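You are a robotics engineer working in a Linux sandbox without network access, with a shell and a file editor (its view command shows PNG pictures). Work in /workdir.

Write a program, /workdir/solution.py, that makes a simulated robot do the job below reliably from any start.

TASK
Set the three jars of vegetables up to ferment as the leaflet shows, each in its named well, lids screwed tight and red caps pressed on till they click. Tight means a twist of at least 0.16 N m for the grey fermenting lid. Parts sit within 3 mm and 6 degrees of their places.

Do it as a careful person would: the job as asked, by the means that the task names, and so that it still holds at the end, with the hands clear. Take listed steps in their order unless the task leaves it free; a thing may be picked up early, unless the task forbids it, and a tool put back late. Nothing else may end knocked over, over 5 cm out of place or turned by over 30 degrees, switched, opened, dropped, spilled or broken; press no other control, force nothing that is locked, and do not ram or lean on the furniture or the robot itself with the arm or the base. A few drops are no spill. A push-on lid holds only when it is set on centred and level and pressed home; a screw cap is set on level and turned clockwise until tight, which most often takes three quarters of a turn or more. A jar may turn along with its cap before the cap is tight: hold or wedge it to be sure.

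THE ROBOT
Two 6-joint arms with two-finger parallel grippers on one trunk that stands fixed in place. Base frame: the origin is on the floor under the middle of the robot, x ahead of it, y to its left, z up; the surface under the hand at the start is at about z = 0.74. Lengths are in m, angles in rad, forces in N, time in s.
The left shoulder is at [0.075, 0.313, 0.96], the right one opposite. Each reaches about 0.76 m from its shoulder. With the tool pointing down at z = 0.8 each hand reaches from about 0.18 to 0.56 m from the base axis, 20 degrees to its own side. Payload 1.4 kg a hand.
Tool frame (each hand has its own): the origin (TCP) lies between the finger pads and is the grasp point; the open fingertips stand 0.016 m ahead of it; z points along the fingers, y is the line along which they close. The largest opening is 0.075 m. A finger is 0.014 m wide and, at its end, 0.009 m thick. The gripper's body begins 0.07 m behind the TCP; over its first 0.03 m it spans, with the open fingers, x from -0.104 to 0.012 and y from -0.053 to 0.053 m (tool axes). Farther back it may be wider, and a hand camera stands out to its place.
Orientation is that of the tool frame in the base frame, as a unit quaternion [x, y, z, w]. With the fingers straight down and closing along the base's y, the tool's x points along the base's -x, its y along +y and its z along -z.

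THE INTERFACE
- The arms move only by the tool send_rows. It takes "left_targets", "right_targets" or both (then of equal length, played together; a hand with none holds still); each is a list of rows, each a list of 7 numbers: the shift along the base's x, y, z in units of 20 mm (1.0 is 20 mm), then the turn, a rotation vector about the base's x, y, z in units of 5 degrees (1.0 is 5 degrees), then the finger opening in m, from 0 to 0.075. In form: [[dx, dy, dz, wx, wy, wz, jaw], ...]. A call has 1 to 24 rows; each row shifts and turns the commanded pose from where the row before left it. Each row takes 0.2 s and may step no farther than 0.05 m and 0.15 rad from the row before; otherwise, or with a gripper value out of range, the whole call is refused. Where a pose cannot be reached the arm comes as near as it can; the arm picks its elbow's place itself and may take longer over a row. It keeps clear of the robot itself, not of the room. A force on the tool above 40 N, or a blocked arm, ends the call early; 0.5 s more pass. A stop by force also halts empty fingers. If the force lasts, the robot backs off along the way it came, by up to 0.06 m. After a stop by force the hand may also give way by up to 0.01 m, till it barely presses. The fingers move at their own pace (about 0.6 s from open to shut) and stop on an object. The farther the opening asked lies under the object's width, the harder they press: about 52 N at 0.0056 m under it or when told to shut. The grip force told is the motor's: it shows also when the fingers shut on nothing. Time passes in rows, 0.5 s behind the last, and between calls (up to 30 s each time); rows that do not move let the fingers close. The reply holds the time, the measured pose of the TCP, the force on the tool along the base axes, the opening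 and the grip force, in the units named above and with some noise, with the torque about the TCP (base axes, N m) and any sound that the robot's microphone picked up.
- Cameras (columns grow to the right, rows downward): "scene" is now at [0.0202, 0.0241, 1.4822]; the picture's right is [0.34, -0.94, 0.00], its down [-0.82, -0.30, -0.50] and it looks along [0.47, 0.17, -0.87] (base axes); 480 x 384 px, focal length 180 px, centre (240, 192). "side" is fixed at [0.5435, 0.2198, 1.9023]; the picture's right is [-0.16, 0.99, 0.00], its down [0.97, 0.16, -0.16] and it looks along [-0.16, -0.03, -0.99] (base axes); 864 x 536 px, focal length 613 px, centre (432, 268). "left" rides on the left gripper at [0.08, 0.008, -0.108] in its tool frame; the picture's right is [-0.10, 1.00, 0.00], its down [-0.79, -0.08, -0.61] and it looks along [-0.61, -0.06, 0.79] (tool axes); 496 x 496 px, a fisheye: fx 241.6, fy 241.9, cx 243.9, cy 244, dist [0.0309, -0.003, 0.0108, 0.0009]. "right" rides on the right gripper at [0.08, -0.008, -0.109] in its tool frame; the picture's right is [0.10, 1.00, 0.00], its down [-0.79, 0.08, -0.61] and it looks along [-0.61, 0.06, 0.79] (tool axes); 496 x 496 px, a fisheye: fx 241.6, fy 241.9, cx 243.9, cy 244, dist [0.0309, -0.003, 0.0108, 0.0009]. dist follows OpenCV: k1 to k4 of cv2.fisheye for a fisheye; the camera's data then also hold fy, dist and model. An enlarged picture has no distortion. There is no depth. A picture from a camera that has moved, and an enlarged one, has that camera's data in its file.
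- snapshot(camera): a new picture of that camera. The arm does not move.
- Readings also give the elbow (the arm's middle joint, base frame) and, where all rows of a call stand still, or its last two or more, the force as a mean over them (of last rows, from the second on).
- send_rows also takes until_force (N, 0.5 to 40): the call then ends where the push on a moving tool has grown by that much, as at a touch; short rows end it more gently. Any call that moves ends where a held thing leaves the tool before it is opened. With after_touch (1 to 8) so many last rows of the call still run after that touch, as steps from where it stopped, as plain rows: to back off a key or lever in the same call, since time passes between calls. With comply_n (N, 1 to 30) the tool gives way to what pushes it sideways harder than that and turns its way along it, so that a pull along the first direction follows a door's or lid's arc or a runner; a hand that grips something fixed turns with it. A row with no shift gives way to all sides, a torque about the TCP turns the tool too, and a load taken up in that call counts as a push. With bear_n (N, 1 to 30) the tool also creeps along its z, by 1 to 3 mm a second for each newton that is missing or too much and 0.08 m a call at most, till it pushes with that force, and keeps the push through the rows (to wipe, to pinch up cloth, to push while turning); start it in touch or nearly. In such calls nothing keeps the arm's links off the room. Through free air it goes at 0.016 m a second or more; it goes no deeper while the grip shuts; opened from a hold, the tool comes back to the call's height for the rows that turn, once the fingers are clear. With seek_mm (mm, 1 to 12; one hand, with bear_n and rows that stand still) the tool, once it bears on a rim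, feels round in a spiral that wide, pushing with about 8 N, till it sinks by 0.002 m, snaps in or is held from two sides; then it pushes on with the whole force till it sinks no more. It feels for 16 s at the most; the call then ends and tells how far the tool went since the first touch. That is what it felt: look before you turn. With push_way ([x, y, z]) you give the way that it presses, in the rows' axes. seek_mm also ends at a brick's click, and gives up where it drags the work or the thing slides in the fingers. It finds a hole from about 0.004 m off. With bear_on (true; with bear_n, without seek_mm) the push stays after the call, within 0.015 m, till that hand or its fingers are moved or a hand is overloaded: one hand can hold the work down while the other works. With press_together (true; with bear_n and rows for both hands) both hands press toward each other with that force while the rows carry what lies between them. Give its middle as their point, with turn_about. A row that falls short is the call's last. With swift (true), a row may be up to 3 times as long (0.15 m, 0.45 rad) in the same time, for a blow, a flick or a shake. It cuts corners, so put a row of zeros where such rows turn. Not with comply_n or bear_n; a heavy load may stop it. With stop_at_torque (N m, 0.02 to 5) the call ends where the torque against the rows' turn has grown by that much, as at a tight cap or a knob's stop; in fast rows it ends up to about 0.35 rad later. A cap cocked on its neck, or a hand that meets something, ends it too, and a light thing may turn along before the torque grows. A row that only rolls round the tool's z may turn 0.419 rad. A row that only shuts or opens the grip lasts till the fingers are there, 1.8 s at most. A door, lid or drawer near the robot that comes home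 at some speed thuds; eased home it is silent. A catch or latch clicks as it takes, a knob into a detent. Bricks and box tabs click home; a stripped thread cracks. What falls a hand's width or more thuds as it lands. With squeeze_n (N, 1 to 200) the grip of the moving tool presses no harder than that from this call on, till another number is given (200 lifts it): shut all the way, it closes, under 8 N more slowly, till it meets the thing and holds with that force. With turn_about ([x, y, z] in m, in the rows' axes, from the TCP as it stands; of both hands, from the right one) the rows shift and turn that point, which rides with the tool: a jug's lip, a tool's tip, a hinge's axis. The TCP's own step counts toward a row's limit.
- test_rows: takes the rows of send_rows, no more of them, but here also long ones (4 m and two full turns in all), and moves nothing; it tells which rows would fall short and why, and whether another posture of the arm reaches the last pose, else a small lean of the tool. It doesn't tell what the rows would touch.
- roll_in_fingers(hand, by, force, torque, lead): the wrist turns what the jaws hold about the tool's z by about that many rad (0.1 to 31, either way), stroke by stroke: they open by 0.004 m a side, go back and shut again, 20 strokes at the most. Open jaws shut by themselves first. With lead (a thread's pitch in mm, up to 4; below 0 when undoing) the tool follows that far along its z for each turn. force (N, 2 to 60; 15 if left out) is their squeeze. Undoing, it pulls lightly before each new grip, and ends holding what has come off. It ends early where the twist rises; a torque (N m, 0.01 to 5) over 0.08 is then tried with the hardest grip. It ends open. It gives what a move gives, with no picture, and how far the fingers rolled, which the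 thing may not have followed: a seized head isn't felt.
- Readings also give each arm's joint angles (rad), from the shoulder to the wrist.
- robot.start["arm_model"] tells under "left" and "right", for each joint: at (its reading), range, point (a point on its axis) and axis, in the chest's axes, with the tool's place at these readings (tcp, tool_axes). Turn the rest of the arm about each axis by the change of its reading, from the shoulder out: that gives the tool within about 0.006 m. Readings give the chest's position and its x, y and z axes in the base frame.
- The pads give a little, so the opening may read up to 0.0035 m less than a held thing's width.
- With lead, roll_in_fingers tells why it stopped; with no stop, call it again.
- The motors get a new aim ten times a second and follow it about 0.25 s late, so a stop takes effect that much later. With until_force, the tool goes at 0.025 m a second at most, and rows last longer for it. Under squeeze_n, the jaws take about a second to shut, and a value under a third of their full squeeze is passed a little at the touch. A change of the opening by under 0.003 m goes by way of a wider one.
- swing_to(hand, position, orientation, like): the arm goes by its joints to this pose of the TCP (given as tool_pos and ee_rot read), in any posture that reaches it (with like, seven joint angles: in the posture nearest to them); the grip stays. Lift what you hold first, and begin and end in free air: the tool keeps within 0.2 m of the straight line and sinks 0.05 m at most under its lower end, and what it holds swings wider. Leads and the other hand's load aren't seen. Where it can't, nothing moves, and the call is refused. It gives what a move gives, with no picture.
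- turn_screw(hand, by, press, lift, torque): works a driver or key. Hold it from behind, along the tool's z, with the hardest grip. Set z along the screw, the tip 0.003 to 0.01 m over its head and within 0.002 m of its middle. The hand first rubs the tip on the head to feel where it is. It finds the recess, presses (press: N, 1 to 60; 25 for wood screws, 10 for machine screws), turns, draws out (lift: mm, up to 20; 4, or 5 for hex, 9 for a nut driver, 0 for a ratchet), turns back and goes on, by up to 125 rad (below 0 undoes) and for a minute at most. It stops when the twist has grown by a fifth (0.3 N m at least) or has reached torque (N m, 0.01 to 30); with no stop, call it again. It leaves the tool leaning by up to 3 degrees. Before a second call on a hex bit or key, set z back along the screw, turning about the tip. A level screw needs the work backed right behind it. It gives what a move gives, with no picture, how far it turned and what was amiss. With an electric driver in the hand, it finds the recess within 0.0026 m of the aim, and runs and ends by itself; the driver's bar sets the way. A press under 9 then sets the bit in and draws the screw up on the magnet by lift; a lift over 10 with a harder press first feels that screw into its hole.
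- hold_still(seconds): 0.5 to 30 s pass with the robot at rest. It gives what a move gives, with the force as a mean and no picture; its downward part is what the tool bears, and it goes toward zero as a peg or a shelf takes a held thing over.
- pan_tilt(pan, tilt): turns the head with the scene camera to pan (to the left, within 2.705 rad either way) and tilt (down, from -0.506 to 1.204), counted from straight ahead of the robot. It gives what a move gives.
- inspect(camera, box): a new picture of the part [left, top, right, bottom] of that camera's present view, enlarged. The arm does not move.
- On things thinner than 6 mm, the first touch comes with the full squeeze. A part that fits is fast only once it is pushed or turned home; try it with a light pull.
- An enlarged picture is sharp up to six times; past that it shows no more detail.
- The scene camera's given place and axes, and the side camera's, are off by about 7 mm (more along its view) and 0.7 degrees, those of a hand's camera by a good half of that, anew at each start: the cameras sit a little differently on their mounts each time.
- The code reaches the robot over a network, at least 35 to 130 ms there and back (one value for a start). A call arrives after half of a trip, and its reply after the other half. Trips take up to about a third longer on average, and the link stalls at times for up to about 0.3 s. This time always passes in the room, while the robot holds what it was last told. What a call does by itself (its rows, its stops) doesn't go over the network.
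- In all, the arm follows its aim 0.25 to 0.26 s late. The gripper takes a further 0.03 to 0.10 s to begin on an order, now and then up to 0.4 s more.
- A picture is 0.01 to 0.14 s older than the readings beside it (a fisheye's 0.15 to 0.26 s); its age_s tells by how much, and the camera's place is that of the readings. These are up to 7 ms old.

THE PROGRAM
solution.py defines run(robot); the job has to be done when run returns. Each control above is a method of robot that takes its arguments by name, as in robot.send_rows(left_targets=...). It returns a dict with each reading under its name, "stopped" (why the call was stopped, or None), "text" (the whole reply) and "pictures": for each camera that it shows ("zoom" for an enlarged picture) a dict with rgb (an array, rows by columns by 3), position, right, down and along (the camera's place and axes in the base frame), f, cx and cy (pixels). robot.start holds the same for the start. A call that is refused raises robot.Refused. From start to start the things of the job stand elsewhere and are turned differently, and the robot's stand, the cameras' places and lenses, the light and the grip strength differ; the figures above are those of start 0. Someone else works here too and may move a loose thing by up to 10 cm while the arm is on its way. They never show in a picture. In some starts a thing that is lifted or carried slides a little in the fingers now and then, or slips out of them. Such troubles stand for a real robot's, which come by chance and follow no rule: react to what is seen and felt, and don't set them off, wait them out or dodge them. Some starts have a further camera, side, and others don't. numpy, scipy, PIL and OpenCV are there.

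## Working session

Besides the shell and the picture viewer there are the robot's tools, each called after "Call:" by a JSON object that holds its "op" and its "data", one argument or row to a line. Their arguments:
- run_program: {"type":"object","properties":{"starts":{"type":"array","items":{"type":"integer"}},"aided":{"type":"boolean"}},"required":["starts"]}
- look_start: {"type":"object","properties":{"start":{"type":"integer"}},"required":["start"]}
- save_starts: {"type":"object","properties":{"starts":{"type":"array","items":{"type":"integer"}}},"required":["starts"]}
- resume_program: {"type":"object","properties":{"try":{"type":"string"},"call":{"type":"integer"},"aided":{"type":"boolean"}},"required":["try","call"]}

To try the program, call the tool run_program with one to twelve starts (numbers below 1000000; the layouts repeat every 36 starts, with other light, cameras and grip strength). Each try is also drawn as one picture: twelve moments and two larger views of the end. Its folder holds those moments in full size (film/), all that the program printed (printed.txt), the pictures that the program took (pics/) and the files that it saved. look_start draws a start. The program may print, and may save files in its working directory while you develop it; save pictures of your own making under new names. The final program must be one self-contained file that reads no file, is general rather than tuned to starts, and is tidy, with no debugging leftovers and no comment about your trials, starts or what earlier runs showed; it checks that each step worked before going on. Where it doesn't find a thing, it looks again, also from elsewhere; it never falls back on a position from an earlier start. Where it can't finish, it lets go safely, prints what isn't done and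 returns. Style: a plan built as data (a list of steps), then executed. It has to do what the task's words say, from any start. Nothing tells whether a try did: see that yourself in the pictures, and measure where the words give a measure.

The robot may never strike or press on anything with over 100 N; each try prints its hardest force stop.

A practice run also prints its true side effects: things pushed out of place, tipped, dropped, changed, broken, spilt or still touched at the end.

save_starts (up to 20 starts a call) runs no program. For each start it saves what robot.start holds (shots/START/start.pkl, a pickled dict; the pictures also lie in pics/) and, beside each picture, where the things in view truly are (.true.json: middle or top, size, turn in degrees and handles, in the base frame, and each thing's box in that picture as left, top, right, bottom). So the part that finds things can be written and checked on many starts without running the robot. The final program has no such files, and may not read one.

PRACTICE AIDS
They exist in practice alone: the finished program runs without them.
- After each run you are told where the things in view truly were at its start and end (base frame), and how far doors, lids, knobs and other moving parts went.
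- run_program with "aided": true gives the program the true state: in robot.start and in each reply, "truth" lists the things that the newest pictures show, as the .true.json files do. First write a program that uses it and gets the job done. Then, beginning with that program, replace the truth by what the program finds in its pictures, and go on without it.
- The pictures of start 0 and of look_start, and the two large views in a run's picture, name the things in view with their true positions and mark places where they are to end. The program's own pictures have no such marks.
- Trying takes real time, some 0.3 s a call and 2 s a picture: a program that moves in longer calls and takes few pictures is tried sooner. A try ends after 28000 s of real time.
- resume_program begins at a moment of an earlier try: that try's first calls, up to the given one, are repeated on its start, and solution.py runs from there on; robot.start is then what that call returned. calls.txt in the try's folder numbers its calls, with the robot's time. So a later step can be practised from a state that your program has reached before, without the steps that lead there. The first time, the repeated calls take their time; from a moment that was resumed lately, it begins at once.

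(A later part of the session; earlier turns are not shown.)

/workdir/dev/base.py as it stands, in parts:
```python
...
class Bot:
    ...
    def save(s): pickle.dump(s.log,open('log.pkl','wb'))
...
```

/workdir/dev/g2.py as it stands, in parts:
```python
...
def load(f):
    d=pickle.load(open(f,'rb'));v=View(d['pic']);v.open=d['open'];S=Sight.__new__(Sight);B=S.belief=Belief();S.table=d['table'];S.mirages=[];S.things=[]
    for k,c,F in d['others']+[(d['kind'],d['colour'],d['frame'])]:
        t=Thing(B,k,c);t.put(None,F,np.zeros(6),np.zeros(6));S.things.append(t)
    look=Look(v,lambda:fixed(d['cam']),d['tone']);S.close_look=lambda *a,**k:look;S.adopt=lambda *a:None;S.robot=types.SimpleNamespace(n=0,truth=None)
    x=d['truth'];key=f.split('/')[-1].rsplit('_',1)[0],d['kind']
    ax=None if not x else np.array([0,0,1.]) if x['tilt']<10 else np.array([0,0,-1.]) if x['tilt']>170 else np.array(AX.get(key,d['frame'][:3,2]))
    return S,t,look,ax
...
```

Call:
{"op": "run_program", "data": {
  "starts": [656,657,658,659,660,661,662,663,664,665,666,667]
}}

```text
start 656: the program ran to its end; ended at 1093 s after 606 calls; force stops 0; side effects: none; picture: runs/052_start656/film.png
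truly, at the start (base frame, m): fermenting jar stand middle [0.313, 0.157, 0.754], turned 88.0 degrees; kraut jar middle [0.389, 0.633, 0.792], turned -68.0 degrees; stoneware weight middle [0.284, 0.37, 0.755], turned 26.0 degrees; clear airlock middle [0.641, -0.174, 0.774], turned 20.0 degrees; yellow airlock float middle [0.341, -0.04, 0.755], turned -59.0 degrees; beet jar middle [0.563, 0.501, 0.792], turned -60.0 degrees; stoneware weight middle [0.495, 0.332, 0.755], turned 83.0 degrees; clear airlock middle [0.483, 0.138, 0.774], turned 165.0 degrees; yellow airlock float middle [0.384, -0.258, 0.755], turned -166.0 degrees; carrot jar middle [0.362, 0.426, 0.792], turned -90.0 degrees; stoneware weight middle [0.472, 0.495, 0.755], turned 44.0 degrees; clear airlock middle [0.566, -0.293, 0.774], turned -158.0 degrees; yellow airlock float middle [0.31, -0.366, 0.755], turned -9.0 degrees; grey fermenting lid middle [0.447, 0.233, 0.754], turned -142.0 degrees; red airlock cap middle [0.481, 0.015, 0.746], turned 79.0 degrees; grey fermenting lid middle [0.342, -0.147, 0.754], turned 67.0 degrees
truly, at the end (base frame, m): fermenting jar stand middle [0.313, 0.157, 0.754], turned 88.0 degrees; kraut jar middle [0.31, 0.059, 0.802], turned 171.0 degrees; stoneware weight middle [0.315, 0.257, 0.837], turned -57.0 degrees; clear airlock middle [0.316, 0.257, 0.889], turned 95.0 degrees; yellow airlock float middle [0.31, 0.059, 0.895], turned -60.0 degrees; beet jar middle [0.312, 0.158, 0.802], turned -137.0 degrees; stoneware weight middle [0.311, 0.159, 0.837], turned 21.0 degrees; clear airlock middle [0.309, 0.059, 0.889], turned 142.0 degrees; yellow airlock float middle [0.312, 0.158, 0.895], turned -111.0 degrees; carrot jar middle [0.316, 0.256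, 0.802], turned -151.0 degrees; stoneware weight middle [0.31, 0.06, 0.837], turned -56.0 degrees; clear airlock middle [0.312, 0.159, 0.889], turned -97.0 degrees; yellow airlock float middle [0.317, 0.257, 0.895], turned 89.0 degrees; grey fermenting lid middle [0.312, 0.158, 0.856], turned -158.0 degrees; red airlock cap middle [0.309, 0.059, 0.92], turned 68.0 degrees; grey fermenting lid middle [0.31, 0.059, 0.856], turned 31.0 degrees
lid for the kraut: the lid is not where it was
All three jars are set up.

start 657: the program ran to its end; ended at 1231 s after 693 calls; force stops 0; side effects: none; picture: runs/052_start657/film.png
truly, at the start (base frame, m): fermenting jar stand middle [0.482, 0.117, 0.754], turned -89.0 degrees; kraut jar middle [0.748, 0.387, 0.792], turned 84.0 degrees; stoneware weight middle [0.388, 0.282, 0.755], turned 90.0 degrees; clear airlock middle [0.607, 0.147, 0.774], turned -28.0 degrees; yellow airlock float middle [0.576, 0.096, 0.755], turned 84.0 degrees; beet jar middle [0.536, 0.366, 0.792], turned -84.0 degrees; stoneware weight middle [0.579, 0.275, 0.755], turned -59.0 degrees; clear airlock middle [0.797, -0.182, 0.774], turned -80.0 degrees; yellow airlock float middle [0.527, -0.22, 0.755], turned 117.0 degrees; carrot jar middle [0.632, 0.375, 0.792], turned 86.0 degrees; stoneware weight middle [0.419, 0.592, 0.755], turned -129.0 degrees; clear airlock middle [0.578, -0.399, 0.774], turned 151.0 degrees; yellow airlock float middle [0.392, -0.327, 0.755], turned 135.0 degrees; grey fermenting lid middle [0.518, 0.586, 0.754], turned 103.0 degrees; red airlock cap middle [0.733, -0.185, 0.746], turned 105.0 degrees; grey fermenting lid middle [0.476, -0.14, 0.754], turned -14.0 degrees
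truly, at the end (base frame, m): fermenting jar stand middle [0.482, 0.117, 0.754], turned -89.0 degrees; kraut jar middle [0.48, 0.218, 0.802], turned 28.0 degrees; stoneware weight middle [0.481, 0.015, 0.837], turned 19.0 degrees; clear airlock middle [0.481, 0.119, 0.889], turned -42.0 degrees; yellow airlock float middle [0.479, 0.217, 0.895], turned 154.0 degrees; beet jar middle [0.481, 0.119, 0.802], turned -165.0 degrees; stoneware weight middle [0.478, 0.218, 0.837], turned -91.0 degrees; clear airlock middle [0.48, 0.217, 0.889], turned -46.0 degrees; yellow airlock float middle [0.48, 0.12, 0.895], turned 150.0 degrees; carrot jar middle [0.482, 0.016, 0.802], turned 6.0 degrees; stoneware weight middle [0.48, 0.12, 0.837], turned 119.0 degrees; clear airlock middle [0.482, 0.016, 0.889], turned -161.0 degrees; yellow airlock float middle [0.481, 0.016, 0.895], turned 177.0 degrees; grey fermenting lid middle [0.48, 0.218, 0.856], turned 36.0 degrees; red airlock cap middle [0.48, 0.217, 0.92], turned 162.0 degrees; grey fermenting lid middle [0.481, 0.119, 0.856], turned -41.0 degrees
All three jars are set up.

start 658: the program ran to its end; ended at 987 s after 577 calls; force stops 0; side effects: none; picture: runs/052_start658/film.png
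truly, at the start (base frame, m): fermenting jar stand middle [0.315, 0.06, 0.754], turned -93.0 degrees; kraut jar middle [0.479, 0.512, 0.792], turned -91.0 degrees; stoneware weight middle [0.428, 0.154, 0.755], turned -101.0 degrees; clear airlock middle [0.687, -0.229, 0.774], turned 174.0 degrees; yellow airlock float middle [0.272, -0.236, 0.755], turned 50.0 degrees; beet jar middle [0.352, 0.339, 0.792], turned -38.0 degrees; stoneware weight middle [0.308, 0.258, 0.755], turned 7.0 degrees; clear airlock middle [0.321, -0.297, 0.774], turned 79.0 degrees; yellow airlock float middle [0.463, -0.084, 0.755], turned -90.0 degrees; carrot jar middle [0.516, 0.354, 0.792], turned -90.0 degrees; stoneware weight middle [0.369, 0.466, 0.755], turned -56.0 degrees; clear airlock middle [0.317, -0.415, 0.774], turned -125.0 degrees; yellow airlock float middle [0.474, -0.377, 0.755], turned 82.0 degrees; grey fermenting lid middle [0.484, 0.253, 0.754], turned 165.0 degrees; red airlock cap middle [0.387, -0.301, 0.746], turned 32.0 degrees; grey fermenting lid middle [0.434, -0.002, 0.754], turned -6.0 degrees
truly, at the end (base frame, m): fermenting jar stand middle [0.315, 0.06, 0.754], turned -93.0 degrees; kraut jar middle [0.323, 0.16, 0.802], turned -175.0 degrees; stoneware weight middle [0.313, 0.058, 0.837], turned -149.0 degrees; clear airlock middle [0.308, -0.042, 0.889], turned -110.0 degrees; yellow airlock float middle [0.309, -0.041, 0.895], turned 41.0 degrees; beet jar middle [0.314, 0.058, 0.802], turned -131.0 degrees; stoneware weight middle [0.308, -0.043, 0.837], turned -100.0 degrees; clear airlock middle [0.314, 0.058, 0.889], turned 134.0 degrees; yellow airlock float middle [0.322, 0.158, 0.895], turned -74.0 degrees; carrot jar middle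 [0.308, -0.041, 0.802], turned 176.0 degrees; stoneware weight middle [0.323, 0.16, 0.837], turned -139.0 degrees; clear airlock middle [0.323, 0.16, 0.889], turned -24.0 degrees; yellow airlock float middle [0.314, 0.059, 0.895], turned -175.0 degrees; grey fermenting lid middle [0.323, 0.16, 0.856], turned 116.0 degrees; red airlock cap middle [0.314, 0.058, 0.92], turned 87.0 degrees; grey fermenting lid middle [0.314, 0.058, 0.856], turned -45.0 degrees
All three jars are set up.

start 659: the program ran to its end; ended at 970 s after 580 calls; force stops 0; side effects: none; picture: runs/052_start659/film.png
truly, at the start (base frame, m): fermenting jar stand middle [0.389, 0.22, 0.754], turned -95.0 degrees; kraut jar middle [0.502, 0.629, 0.792], turned 100.0 degrees; stoneware weight middle [0.411, 0.437, 0.755], turned 7.0 degrees; clear airlock middle [0.618, -0.135, 0.774], turned -177.0 degrees; yellow airlock float middle [0.42, 0.027, 0.755], turned -150.0 degrees; beet jar middle [0.496, 0.163, 0.792], turned 177.0 degrees; stoneware weight middle [0.33, 0.432, 0.755], turned -167.0 degrees; clear airlock middle [0.326, 0.013, 0.774], turned -8.0 degrees; yellow airlock float middle [0.278, 0.011, 0.755], turned -98.0 degrees; carrot jar middle [0.654, 0.505, 0.792], turned 178.0 degrees; stoneware weight middle [0.383, 0.72, 0.755], turned -136.0 degrees; clear airlock middle [0.289, 0.079, 0.774], turned 98.0 degrees; yellow airlock float middle [0.591, -0.064, 0.755], turned 103.0 degrees; grey fermenting lid middle [0.529, 0.303, 0.754], turned 165.0 degrees; red airlock cap middle [0.407, -0.096, 0.746], turned 56.0 degrees; grey fermenting lid middle [0.526, 0.398, 0.754], turned -57.0 degrees
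truly, at the end (base frame, m): fermenting jar stand middle [0.388, 0.22, 0.754], turned -95.0 degrees; kraut jar middle [0.396, 0.319, 0.802], turned 44.0 degrees; stoneware weight middle [0.396, 0.318, 0.837], turned -33.0 degrees; clear airlock middle [0.377, 0.12, 0.889], turned -133.0 degrees; yellow airlock float middle [0.398, 0.318, 0.895], turned -109.0 degrees; beet jar middle [0.387, 0.222, 0.802], turned 119.0 degrees; stoneware weight middle [0.386, 0.223, 0.837], turned 101.0 degrees; clear airlock middle [0.396, 0.319, 0.889], turned 42.0 degrees; yellow airlock float middle [0.387, 0.221, 0.895], turned -58.0 degrees; carrot jar middle [0.377, 0.12, 0.802], turned 120.0 degrees; stoneware weight middle [0.377, 0.12, 0.837], turned 117.0 degrees; clear airlock middle [0.387, 0.222, 0.889], turned 144.0 degrees; yellow airlock float middle [0.379, 0.12, 0.895], turned 125.0 degrees; grey fermenting lid middle [0.377, 0.12, 0.856], turned 65.0 degrees; red airlock cap middle [0.396, 0.319, 0.92], turned 108.0 degrees; grey fermenting lid middle [0.396, 0.319, 0.856], turned -91.0 degrees
jar for the beet: the jar is not where it was
All three jars are set up.

start 660: the program ran to its end; ended at 1079 s after 627 calls; force stops 0; side effects: none; picture: runs/052_start660/film.png
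truly, at the start (base frame, m): fermenting jar stand middle [0.397, 0.183, 0.754], turned -69.0 degrees; kraut jar middle [0.678, 0.562, 0.792], turned 103.0 degrees; stoneware weight middle [0.433, 0.447, 0.755], turned -96.0 degrees; clear airlock middle [0.569, -0.011, 0.774], turned 93.0 degrees; yellow airlock float middle [0.347, -0.284, 0.755], turned -101.0 degrees; beet jar middle [0.505, 0.44, 0.792], turned -99.0 degrees; stoneware weight middle [0.487, 0.622, 0.755], turned -82.0 degrees; clear airlock middle [0.378, -0.128, 0.774], turned -175.0 degrees; yellow airlock float middle [0.558, 0.098, 0.755], turned -65.0 degrees; carrot jar middle [0.593, 0.394, 0.792], turned 1.0 degrees; stoneware weight middle [0.417, 0.382, 0.755], turned -176.0 degrees; clear airlock middle [0.44, -0.113, 0.774], turned 75.0 degrees; yellow airlock float middle [0.426, -0.236, 0.755], turned 113.0 degrees; grey fermenting lid middle [0.415, 0.541, 0.754], turned -113.0 degrees; red airlock cap middle [0.579, 0.197, 0.746], turned -160.0 degrees; grey fermenting lid middle [0.783, 0.373, 0.754], turned 28.0 degrees
truly, at the end (base frame, m): fermenting jar stand middle [0.397, 0.183, 0.754], turned -69.0 degrees; kraut jar middle [0.363, 0.276, 0.802], turned -22.0 degrees; stoneware weight middle [0.363, 0.277, 0.837], turned -176.0 degrees; clear airlock middle [0.433, 0.09, 0.889], turned 79.0 degrees; yellow airlock float middle [0.396, 0.183, 0.895], turned -39.0 degrees; beet jar middle [0.395, 0.184, 0.802], turned -155.0 degrees; clear airlock middle [0.363, 0.275, 0.889], turned -138.0 degrees; yellow airlock float middle [0.364, 0.275, 0.895], turned -49.0 degrees; carrot jar middle [0.433, 0.09, 0.802], turned -67.0 degrees; stoneware weight middle [0.395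, 0.185, 0.837], turned 126.0 degrees; clear airlock middle [0.395, 0.184, 0.889], turned 104.0 degrees; yellow airlock float middle [0.432, 0.09, 0.895], turned 150.0 degrees; grey fermenting lid middle [0.363, 0.276, 0.856], turned 156.0 degrees; red airlock cap middle [0.363, 0.275, 0.92], turned -153.0 degrees; grey fermenting lid middle [0.433, 0.09, 0.856], turned -29.0 degrees; red airlock cap middle [0.395, 0.184, 0.92], turned -135.0 degrees
jar for the beet: the jar is not where it was
All three jars are set up.

start 661: the program ran to its end; ended at 976 s after 598 calls; force stops 0; side effects: none; picture: runs/052_start661/film.png
truly, at the start (base frame, m): fermenting jar stand middle [0.416, 0.222, 0.754], turned -90.0 degrees; kraut jar middle [0.509, 0.61, 0.792], turned -106.0 degrees; stoneware weight middle [0.432, 0.528, 0.755], turned -162.0 degrees; clear airlock middle [0.559, 0.078, 0.774], turned 102.0 degrees; yellow airlock float middle [0.493, -0.016, 0.755], turned -70.0 degrees; beet jar middle [0.549, 0.278, 0.792], turned 99.0 degrees; stoneware weight middle [0.325, 0.171, 0.755], turned -169.0 degrees; clear airlock middle [0.52, -0.142, 0.774], turned 53.0 degrees; yellow airlock float middle [0.337, -0.233, 0.755], turned -144.0 degrees; carrot jar middle [0.591, 0.37, 0.792], turned 94.0 degrees; stoneware weight middle [0.421, 0.686, 0.755], turned 41.0 degrees; clear airlock middle [0.513, -0.26, 0.774], turned 66.0 degrees; yellow airlock float middle [0.581, 0.032, 0.755], turned -93.0 degrees; grey fermenting lid middle [0.724, 0.507, 0.754], turned 178.0 degrees; red airlock cap middle [0.418, -0.015, 0.746], turned 176.0 degrees; grey fermenting lid middle [0.536, 0.477, 0.754], turned 29.0 degrees
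truly, at the end (base frame, m): fermenting jar stand middle [0.416, 0.222, 0.754], turned -90.0 degrees; kraut jar middle [0.415, 0.322, 0.802], turned -163.0 degrees; stoneware weight middle [0.414, 0.323, 0.837], turned 143.0 degrees; clear airlock middle [0.415, 0.322, 0.889], turned 137.0 degrees; yellow airlock float middle [0.414, 0.323, 0.895], turned -30.0 degrees; beet jar middle [0.416, 0.223, 0.802], turned 51.0 degrees; stoneware weight middle [0.417, 0.125, 0.837], turned -119.0 degrees; clear airlock middle [0.418, 0.124, 0.889], turned 84.0 degrees; yellow airlock float middle [0.418, 0.125, 0.895], turned -107.0 degrees; carrot jar middle [0.417, 0.124, 0.802], turned 34.0 degrees; stoneware weight middle [0.416, 0.223, 0.837], turned -57.0 degrees; clear airlock middle [0.415, 0.223, 0.889], turned 143.0 degrees; yellow airlock float middle [0.416, 0.224, 0.895], turned -48.0 degrees; grey fermenting lid middle [0.415, 0.322, 0.856], turned 140.0 degrees; red airlock cap middle [0.415, 0.322, 0.92], turned -138.0 degrees; grey fermenting lid middle [0.416, 0.223, 0.856], turned -56.0 degrees
jar for the kraut: the jar is not where it was
All three jars are set up.

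start 662: the program ran to its end; ended at 1063 s after 600 calls; force stops 0; side effects: none; picture: runs/052_start662/film.png
truly, at the start (base frame, m): fermenting jar stand middle [0.377, 0.15, 0.754], turned -92.0 degrees; kraut jar middle [0.371, 0.48, 0.792], turned 46.0 degrees; stoneware weight middle [0.379, 0.367, 0.755], turned -134.0 degrees; clear airlock middle [0.689, -0.208, 0.774], turned -112.0 degrees; yellow airlock float middle [0.361, -0.05, 0.755], turned -74.0 degrees; beet jar middle [0.468, 0.418, 0.792], turned 39.0 degrees; stoneware weight middle [0.377, 0.62, 0.755], turned -151.0 degrees; clear airlock middle [0.468, -0.197, 0.774], turned 11.0 degrees; yellow airlock float middle [0.406, -0.068, 0.755], turned 130.0 degrees; carrot jar middle [0.571, 0.462, 0.792], turned -86.0 degrees; stoneware weight middle [0.496, 0.513, 0.755], turned 20.0 degrees; clear airlock middle [0.499, -0.303, 0.774], turned -49.0 degrees; yellow airlock float middle [0.326, -0.262, 0.755], turned 150.0 degrees; grey fermenting lid middle [0.682, 0.472, 0.754], turned 14.0 degrees; red airlock cap middle [0.303, -0.055, 0.746], turned 40.0 degrees; grey fermenting lid middle [0.517, 0.235, 0.754], turned 172.0 degrees
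truly, at the end (base frame, m): fermenting jar stand middle [0.377, 0.15, 0.754], turned -92.0 degrees; kraut jar middle [0.379, 0.251, 0.802], turned -20.0 degrees; clear airlock middle [0.375, 0.052, 0.889], turned -89.0 degrees; yellow airlock float middle [0.379, 0.25, 0.895], turned -32.0 degrees; beet jar middle [0.376, 0.15, 0.802], turned -28.0 degrees; stoneware weight middle [0.375, 0.053, 0.837], turned 73.0 degrees; clear airlock middle [0.379, 0.25, 0.889], turned 57.0 degrees; yellow airlock float middle [0.376, 0.151, 0.895], turned 152.0 degrees; carrot jar middle [0.375, 0.052, 0.802], turned 165.0 degrees; stoneware weight middle [0.375, 0.151, 0.837], turned -57.0 degrees; clear airlock middle [0.376, 0.15, 0.889], turned 8.0 degrees; yellow airlock float middle [0.375, 0.051, 0.895], turned 176.0 degrees; grey fermenting lid middle [0.375, 0.052, 0.856], turned -92.0 degrees; red airlock cap middle [0.376, 0.15, 0.92], turned 72.0 degrees; grey fermenting lid middle [0.376, 0.15, 0.856], turned 158.0 degrees; red airlock cap middle [0.379, 0.25, 0.92], turned -58.0 degrees
All three jars are set up.

start 663: the program ran to its end; ended at 1185 s after 707 calls; force stops 0; side effects: none; picture: runs/052_start663/film.png
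truly, at the start (base frame, m): fermenting jar stand middle [0.424, 0.257, 0.754], turned -92.0 degrees; kraut jar middle [0.416, 0.545, 0.792], turned -159.0 degrees; stoneware weight middle [0.41, 0.467, 0.755], turned -93.0 degrees; clear airlock middle [0.697, -0.043, 0.774], turned -133.0 degrees; yellow airlock float middle [0.585, -0.177, 0.755], turned -121.0 degrees; beet jar middle [0.576, 0.465, 0.792], turned 150.0 degrees; stoneware weight middle [0.492, 0.527, 0.755], turned -2.0 degrees; clear airlock middle [0.713, -0.17, 0.774], turned -147.0 degrees; yellow airlock float middle [0.639, -0.129, 0.755], turned 24.0 degrees; carrot jar middle [0.763, 0.562, 0.792], turned -21.0 degrees; stoneware weight middle [0.452, 0.669, 0.755], turned -156.0 degrees; clear airlock middle [0.353, -0.008, 0.774], turned -138.0 degrees; yellow airlock float middle [0.398, 0.056, 0.755], turned -171.0 degrees; grey fermenting lid middle [0.557, 0.353, 0.754], turned -20.0 degrees; red airlock cap middle [0.33, 0.242, 0.746], turned 73.0 degrees; grey fermenting lid middle [0.53, 0.181, 0.754], turned -153.0 degrees
truly, at the end (base frame, m): fermenting jar stand middle [0.424, 0.257, 0.754], turned -92.0 degrees; kraut jar middle [0.428, 0.359, 0.802], turned 148.0 degrees; stoneware weight middle [0.421, 0.259, 0.837], turned -150.0 degrees; clear airlock middle [0.422, 0.155, 0.889], turned -100.0 degrees; yellow airlock float middle [0.423, 0.259, 0.895], turned -96.0 degrees; beet jar middle [0.422, 0.259, 0.802], turned 105.0 degrees; stoneware weight middle [0.427, 0.36, 0.837], turned -46.0 degrees; clear airlock middle [0.422, 0.259, 0.889], turned -105.0 degrees; yellow airlock float middle [0.422, 0.154, 0.895], turned 63.0 degrees; carrot jar middle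 [0.421, 0.155, 0.802], turned -102.0 degrees; stoneware weight middle [0.42, 0.156, 0.837], turned 95.0 degrees; clear airlock middle [0.427, 0.359, 0.889], turned -83.0 degrees; yellow airlock float middle [0.427, 0.358, 0.895], turned -125.0 degrees; grey fermenting lid middle [0.422, 0.259, 0.856], turned -103.0 degrees; red airlock cap middle [0.422, 0.259, 0.92], turned -175.0 degrees; grey fermenting lid middle [0.421, 0.155, 0.856], turned 93.0 degrees
jar for the kraut: the jar is not where it was
All three jars are set up.

start 664: the program ran to its end; ended at 1126 s after 660 calls; force stops 0; side effects: none; picture: runs/052_start664/film.png
truly, at the start (base frame, m): fermenting jar stand middle [0.434, 0.221, 0.754], turned -90.0 degrees; kraut jar middle [0.486, 0.688, 0.792], turned -56.0 degrees; stoneware weight middle [0.564, 0.362, 0.755], turned -96.0 degrees; clear airlock middle [0.721, -0.09, 0.774], turned 22.0 degrees; yellow airlock float middle [0.391, -0.012, 0.755], turned -3.0 degrees; beet jar middle [0.428, 0.487, 0.792], turned -107.0 degrees; stoneware weight middle [0.483, 0.595, 0.755], turned -11.0 degrees; clear airlock middle [0.621, -0.03, 0.774], turned 168.0 degrees; yellow airlock float middle [0.445, 0.024, 0.755], turned -129.0 degrees; carrot jar middle [0.62, 0.616, 0.792], turned -93.0 degrees; stoneware weight middle [0.378, 0.61, 0.755], turned 110.0 degrees; clear airlock middle [0.61, -0.215, 0.774], turned 138.0 degrees; yellow airlock float middle [0.384, -0.119, 0.755], turned 85.0 degrees; grey fermenting lid middle [0.572, 0.441, 0.754], turned 61.0 degrees; red airlock cap middle [0.468, -0.206, 0.746], turned -86.0 degrees; grey fermenting lid middle [0.561, 0.185, 0.754], turned -69.0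 degrees
truly, at the end (base frame, m): fermenting jar stand middle [0.434, 0.221, 0.754], turned -90.0 degrees; kraut jar middle [0.433, 0.321, 0.802], turned -120.0 degrees; stoneware weight middle [0.433, 0.121, 0.837], turned -139.0 degrees; clear airlock middle [0.433, 0.121, 0.889], turned 53.0 degrees; yellow airlock float middle [0.435, 0.321, 0.895], turned 44.0 degrees; beet jar middle [0.433, 0.22, 0.802], turned -170.0 degrees; stoneware weight middle [0.432, 0.321, 0.837], turned -69.0 degrees; clear airlock middle [0.432, 0.22, 0.889], turned -174.0 degrees; yellow airlock float middle [0.434, 0.218, 0.895], turned -106.0 degrees; carrot jar middle [0.433, 0.121, 0.802], turned -158.0 degrees; clear airlock middle [0.433, 0.321, 0.889], turned -158.0 degrees; yellow airlock float middle [0.433, 0.121, 0.895], turned 113.0 degrees; grey fermenting lid middle [0.433, 0.321, 0.856], turned 23.0 degrees; red airlock cap middle [0.433, 0.121, 0.92], turned -34.0 degrees; grey fermenting lid middle [0.433, 0.22, 0.856], turned -62.0 degrees; red airlock cap middle [0.433, 0.321, 0.92], turned 68.0 degrees
cap for the beet: the cap is not where it was
All three jars are set up.

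start 665: the program ran to its end; ended at 1126 s after 656 calls; force stops 0; side effects: none; picture: runs/052_start665/film.png
truly, at the start (base frame, m): fermenting jar stand middle [0.396, 0.301, 0.754], turned -83.0 degrees; kraut jar middle [0.421, 0.7, 0.792], turned -35.0 degrees; stoneware weight middle [0.527, 0.694, 0.755], turned 163.0 degrees; clear airlock middle [0.331, 0.024, 0.774], turned -143.0 degrees; yellow airlock float middle [0.56, -0.247, 0.755], turned -117.0 degrees; beet jar middle [0.536, 0.474, 0.792], turned 143.0 degrees; stoneware weight middle [0.579, 0.58, 0.755], turned -169.0 degrees; clear airlock middle [0.483, -0.238, 0.774], turned 77.0 degrees; yellow airlock float middle [0.342, 0.116, 0.755], turned 79.0 degrees; carrot jar middle [0.697, 0.555, 0.792], turned -23.0 degrees; stoneware weight middle [0.383, 0.582, 0.755], turned -55.0 degrees; clear airlock middle [0.511, -0.125, 0.774], turned 22.0 degrees; yellow airlock float middle [0.42, -0.238, 0.755], turned -20.0 degrees; grey fermenting lid middle [0.532, 0.371, 0.754], turned 34.0 degrees; red airlock cap middle [0.489, 0.079, 0.746], turned -144.0 degrees; grey fermenting lid middle [0.532, 0.258, 0.754], turned 9.0 degrees
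truly, at the end (base frame, m): fermenting jar stand middle [0.396, 0.301, 0.754], turned -83.0 degrees; kraut jar middle [0.384, 0.399, 0.802], turned -92.0 degrees; stoneware weight middle [0.409, 0.202, 0.837], turned 73.0 degrees; clear airlock middle [0.383, 0.399, 0.889], turned -79.0 degrees; yellow airlock float middle [0.395, 0.303, 0.895], turned -29.0 degrees; beet jar middle [0.395, 0.302, 0.802], turned 98.0 degrees; stoneware weight middle [0.394, 0.302, 0.837], turned 136.0 degrees; clear airlock middle [0.41, 0.2, 0.889], turned 136.0 degrees; yellow airlock float middle [0.384, 0.397, 0.895], turned 130.0 degrees; carrot jar middle [0.41, 0.201, 0.802], turned -82.0 degrees; stoneware weight middle [0.383, 0.399, 0.837], turned -105.0 degrees; clear airlock middle [0.395, 0.302, 0.889], turned 82.0 degrees; yellow airlock float middle [0.411, 0.2, 0.895], turned 48.0 degrees; grey fermenting lid middle [0.384, 0.399, 0.856], turned 17.0 degrees; red airlock cap middle [0.395, 0.302, 0.92], turned -116.0 degrees; grey fermenting lid middle [0.41, 0.201, 0.856], turned -41.0 degrees
All three jars are set up.

start 666: the program ran to its end; ended at 1050 s after 633 calls; force stops 0; side effects: none; picture: runs/052_start666/film.png
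truly, at the start (base frame, m): fermenting jar stand middle [0.395, 0.208, 0.754], turned 86.0 degrees; kraut jar middle [0.366, 0.558, 0.792], turned 19.0 degrees; stoneware weight middle [0.412, 0.687, 0.755], turned -63.0 degrees; clear airlock middle [0.613, -0.12, 0.774], turned 5.0 degrees; yellow airlock float middle [0.371, -0.171, 0.755], turned 159.0 degrees; beet jar middle [0.528, 0.321, 0.792], turned -136.0 degrees; stoneware weight middle [0.388, 0.432, 0.755], turned -119.0 degrees; clear airlock middle [0.443, -0.093, 0.774], turned 170.0 degrees; yellow airlock float middle [0.292, -0.037, 0.755], turned -117.0 degrees; carrot jar middle [0.532, 0.418, 0.792], turned 27.0 degrees; stoneware weight middle [0.521, 0.595, 0.755], turned -115.0 degrees; clear airlock middle [0.423, 0.008, 0.774], turned -24.0 degrees; yellow airlock float middle [0.434, -0.2, 0.755], turned -108.0 degrees; grey fermenting lid middle [0.301, 0.434, 0.754], turned -82.0 degrees; red airlock cap middle [0.502, -0.279, 0.746], turned 171.0 degrees; grey fermenting lid middle [0.534, 0.218, 0.754], turned -78.0 degrees
truly, at the end (base frame, m): fermenting jar stand middle [0.395, 0.208, 0.754], turned 86.0 degrees; kraut jar middle [0.387, 0.11, 0.802], turned -83.0 degrees; stoneware weight middle [0.386, 0.111, 0.837], turned -177.0 degrees; clear airlock middle [0.4, 0.309, 0.889], turned 70.0 degrees; yellow airlock float middle [0.393, 0.208, 0.895], turned -153.0 degrees; beet jar middle [0.394, 0.209, 0.802], turned -179.0 degrees; stoneware weight middle [0.394, 0.21, 0.837], turned -165.0 degrees; clear airlock middle [0.394, 0.209, 0.889], turned -159.0 degrees; yellow airlock float middle [0.387, 0.11, 0.895], turned -92.0 degrees; carrot jar middle [0.4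, 0.309, 0.802], turned -14.0 degrees; stoneware weight middle [0.398, 0.31, 0.837], turned -173.0 degrees; clear airlock middle [0.387, 0.11, 0.889], turned -15.0 degrees; yellow airlock float middle [0.4, 0.308, 0.895], turned -50.0 degrees; grey fermenting lid middle [0.394, 0.209, 0.856], turned -166.0 degrees; red airlock cap middle [0.394, 0.209, 0.92], turned -130.0 degrees; grey fermenting lid middle [0.4, 0.309, 0.856], turned -124.0 degrees
weight for the kraut: the weight is not where it was
All three jars are set up.

start 667: the program ran to its end; ended at 1096 s after 621 calls; force stops 0; side effects: none; picture: runs/052_start667/film.png
truly, at the start (base frame, m): fermenting jar stand middle [0.349, 0.26, 0.754], turned -84.0 degrees; kraut jar middle [0.519, 0.509, 0.792], turned 72.0 degrees; stoneware weight middle [0.374, 0.587, 0.755], turned -22.0 degrees; clear airlock middle [0.33, -0.185, 0.774], turned 84.0 degrees; yellow airlock float middle [0.371, -0.102, 0.755], turned 37.0 degrees; beet jar middle [0.497, 0.646, 0.792], turned -60.0 degrees; stoneware weight middle [0.345, 0.513, 0.755], turned 164.0 degrees; clear airlock middle [0.571, -0.239, 0.774], turned 172.0 degrees; yellow airlock float middle [0.288, -0.115, 0.755], turned -151.0 degrees; carrot jar middle [0.669, 0.569, 0.792], turned -104.0 degrees; stoneware weight middle [0.261, 0.604, 0.755], turned 34.0 degrees; clear airlock middle [0.421, -0.12, 0.774], turned 177.0 degrees; yellow airlock float middle [0.317, -0.232, 0.755], turned -3.0 degrees; grey fermenting lid middle [0.479, 0.349, 0.754], turned 99.0 degrees; red airlock cap middle [0.342, -0.035, 0.746], turned 24.0 degrees; grey fermenting lid middle [0.46, 0.138, 0.754], turned -98.0 degrees
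truly, at the end (base frame, m): fermenting jar stand middle [0.349, 0.26, 0.754], turned -84.0 degrees; kraut jar middle [0.338, 0.361, 0.802], turned 26.0 degrees; stoneware weight middle [0.36, 0.163, 0.837], turned -115.0 degrees; clear airlock middle [0.338, 0.361, 0.889], turned 150.0 degrees; yellow airlock float middle [0.349, 0.261, 0.895], turned 80.0 degrees; beet jar middle [0.348, 0.26, 0.802], turned -131.0 degrees; clear airlock middle [0.36, 0.162, 0.889], turned -137.0 degrees; yellow airlock float middle [0.339, 0.36, 0.895], turned -83.0 degrees; carrot jar middle [0.36, 0.162, 0.802], turned -125.0 degrees; stoneware weight middle [0.338, 0.361, 0.837], turned -44.0 degrees; clear airlock middle [0.348, 0.26, 0.889], turned -141.0 degrees; yellow airlock float middle [0.361, 0.162, 0.895], turned 36.0 degrees; grey fermenting lid middle [0.348, 0.26, 0.856], turned 46.0 degrees; red airlock cap middle [0.338, 0.361, 0.92], turned 88.0 degrees; grey fermenting lid middle [0.36, 0.162, 0.856], turned -171.0 degrees; red airlock cap middle [0.36, 0.162, 0.92], turned -13.0 degrees
All three jars are set up.
```

```bash
cd /workdir && ls runs/052_start656 runs/052_start656/film; python -c "
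from PIL import Image
print(Image.open('runs/052_start656/film.png').size)
import glob
for f in sorted(glob.glob('runs/052_start656/film/*.png')): print(f,Image.open(f).size)
"; ls runs/052_start656/pics | tail -8; head -c 1500 runs/052_start656/calls.txt; tail -n 12 runs/052_start656/calls.txt | cut -c1-300
```

```text
runs/052_start656:
calls.txt
film
film.png
pics
printed.txt
solution.py

runs/052_start656/film:
00_0s.png
01_54s.png
02_94s.png
03_137s.png
04_199s.png
05_283s.png
06_393s.png
07_543s.png
08_750s.png
09_876s.png
10_1026s.png
11_1093s.png
(1280, 1000)
runs/052_start656/film/00_0s.png (640, 400)
runs/052_start656/film/01_54s.png (640, 400)
runs/052_start656/film/02_94s.png (640, 400)
runs/052_start656/film/03_137s.png (640, 400)
runs/052_start656/film/04_199s.png (640, 400)
runs/052_start656/film/05_283s.png (640, 400)
runs/052_start656/film/06_393s.png (640, 400)
runs/052_start656/film/07_543s.png (640, 400)
runs/052_start656/film/08_750s.png (640, 400)
runs/052_start656/film/09_876s.png (640, 400)
runs/052_start656/film/10_1026s.png (640, 400)
runs/052_start656/film/11_1093s.png (640, 400)
657_zoom.json
657_zoom.png
658_zoom.json
658_zoom.png
659_zoom.json
659_zoom.png
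660_zoom.json
660_zoom.png
1 4.2 s send_rows
2 9.6 s send_rows
3 10.9 s pan_tilt
4 12.0 s hold_still
5 12.1 s snapshot
6 12.4 s inspect
7 15.2 s inspect
8 15.5 s inspect
9 15.6 s inspect
10 15.7 s inspect
11 15.9 s inspect
12 16.0 s inspect
13 16.2 s inspect
14 34.6 s send_rows
15 34.7 s inspect
16 35.0 s snapshot
17 41.8 s send_rows
18 43.0 s send_rows
19 43.1 s snapshot
20 46.5 s send_rows
21 46.6 s snapshot
22 47.2 s inspect
23 50.3 s send_rows
24 50.5 s inspect
25 51.8 s send_rows
26 53.5 s send_rows
27 55.4 s send_rows
28 61.2 s send_rows
29 62.6 s send_rows
30 62.8 s snapshot
31 63.6 s inspect
32 65.9 s send_rows
33 66.0 s inspect
34 67.3 s send_rows
35 68.8 s send_rows
36 71.2 s send_rows
37 72.7 s send_rows
38 74.1 s send_rows
39 75.2 s send_rows
40 75.3 s inspect
41 76.6 s send_rows
42 79.9 s send_rows
43 80.0 s inspect
44 86.3 s send_rows
45 88.7 s send_rows
46 88.8 s snapshot
47 89.4 s inspect
48 90.7 s send_rows
49 93.8 s send_rows
50 93.9 s inspect
51 95.2 s send_rows
52 96.2 s send_rows
53 97.7 s send_rows
54 99.5 s send_rows
55 105.4 s send_rows
56 107.4 s send_rows
57 107.5 s snapshot
58 108.4 s inspect
59 110.7 s send_rows
60 111.0 s inspect
61 112.7 s send_rows
62 115.5 s send_rows
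63 117.0 s send_rows
64 118.4 s send_rows
65 119.5 s send_rows
66 119.6 s inspect
67 120.9 s send_rows
68 124.5 s send_rows
69 124.6 s inspect
70 129.8 s send_rows
71 129.9 s snapshot
72 130.6 s inspect
73 134.0 s send_rows
74 134.1 s inspect
75 135.5 s send_rows
76 137.0 s send_rows
77 139.0 s send_rows
78595 1084.0 s send_rows
596 1086.7 s send_rows
597 1086.8 s inspect
598 1092.1 s send_rows
599 1092.2 s snapshot
600 1092.3 s inspect
601 1092.7 s inspect
602 1092.8 s inspect
603 1093.0 s inspect
604 1093.1 s inspect
605 1093.3 s inspect
606 1093.4 s inspect
```

View /workdir/runs/052_start657/film.png

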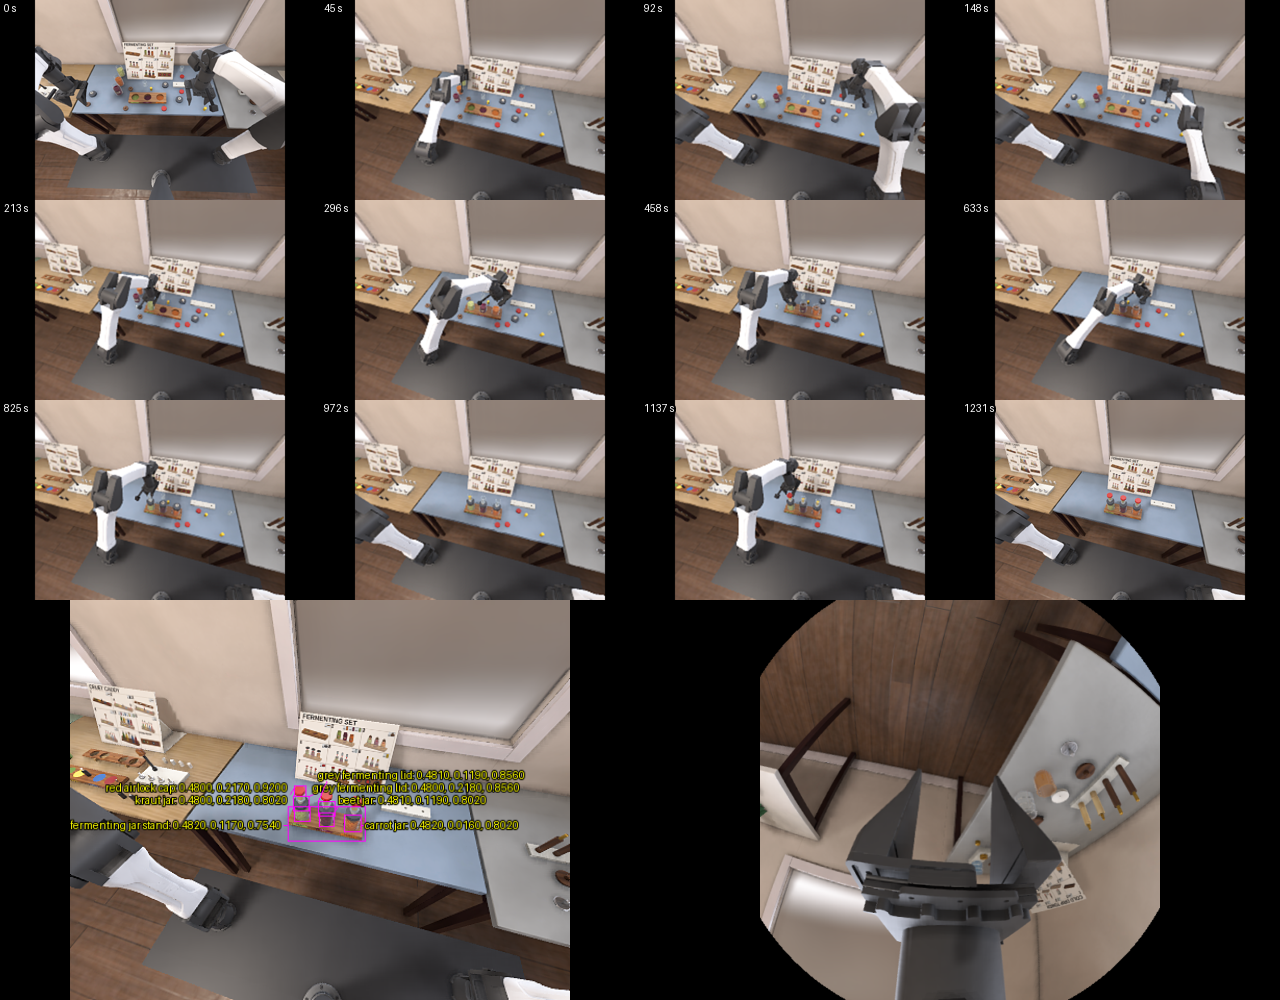

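```bash
cd /workdir && cat runs/052_start656/pics/660_zoom.json; cat runs/052_start656/printed.txt | cut -c1-200; cat > dev/ends.py <<'E'
import sys,glob,json,numpy as np
from PIL import Image,ImageDraw
run=sys.argv[1]; stands=eval(sys.argv[2]); tiles=[]
for s,p in stands.items():
    d=f'/workdir/runs/{run}_start{s}/pics/'
    best=None
    for f in sorted(glob.glob(d+'*_zoom.json'),key=lambda f:int(f.split('/')[-1].split('_')[0]))[-8:]:
        c=json.load(open(f)); 
        if np.array(c['position'])[2]<1.3: continue
        im=Image.open(f[:-5]+'.png')
        def pr(q):
            v=np.array(q)-c['position']; z=v@c['along']; return np.array([c['cx']+c['f']*(v@c['right'])/z,c['cy']+c['f']*(v@c['down'])/z]),c['f']/z
        uv,k=pr([p[0],p[1],0.83])
        m=min(uv[0]/k-0.17,(im.width-uv[0])/k-0.17,uv[1]/k-0.11,(im.height-uv[1])/k-0.11)
        if best is None or m>best[0]: best=(m,im,uv,k,f)
    m,im,uv,k,f=best
    t=im.crop((int(uv[0]-0.2*k),int(uv[1]-0.135*k),int(uv[0]+0.2*k),int(uv[1]+0.135*k))).resize((480,324),Image.LANCZOS)
    ImageDraw.Draw(t).text((4,4),f'{s} {f.split("/")[-1]}',fill='yellow'); tiles.append(t)
M=Image.new('RGB',(480*3,324*((len(tiles)+2)//3)))
for i,t in enumerate(tiles): M.paste(t,(480*(i%3),324*(i//3)))
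M.save(f'/workdir/dev/ends_{run}.png')
E
python dev/ends.py 052 "{656:(.313,.157),657:(.482,.117),658:(.315,.06),659:(.388,.22),660:(.397,.183),661:(.416,.222),662:(.377,.15),663:(.424,.257),664:(.434,.221),665:(.396,.301),666:(.395,.208),667:(.349,.26)}"
```

```text
{"position": [0.0322, 0.0198, 1.4937], "right": [0.2466, -0.9691, 0.0], "down": [-0.7587, -0.1931, -0.6221], "along": [0.6029, 0.1534, -0.7829], "f": 831.1, "cx": 584.2, "cy": 271.0, "age_s": 0.027}lid for the kraut: the lid is not where it was
All three jars are set up.
```

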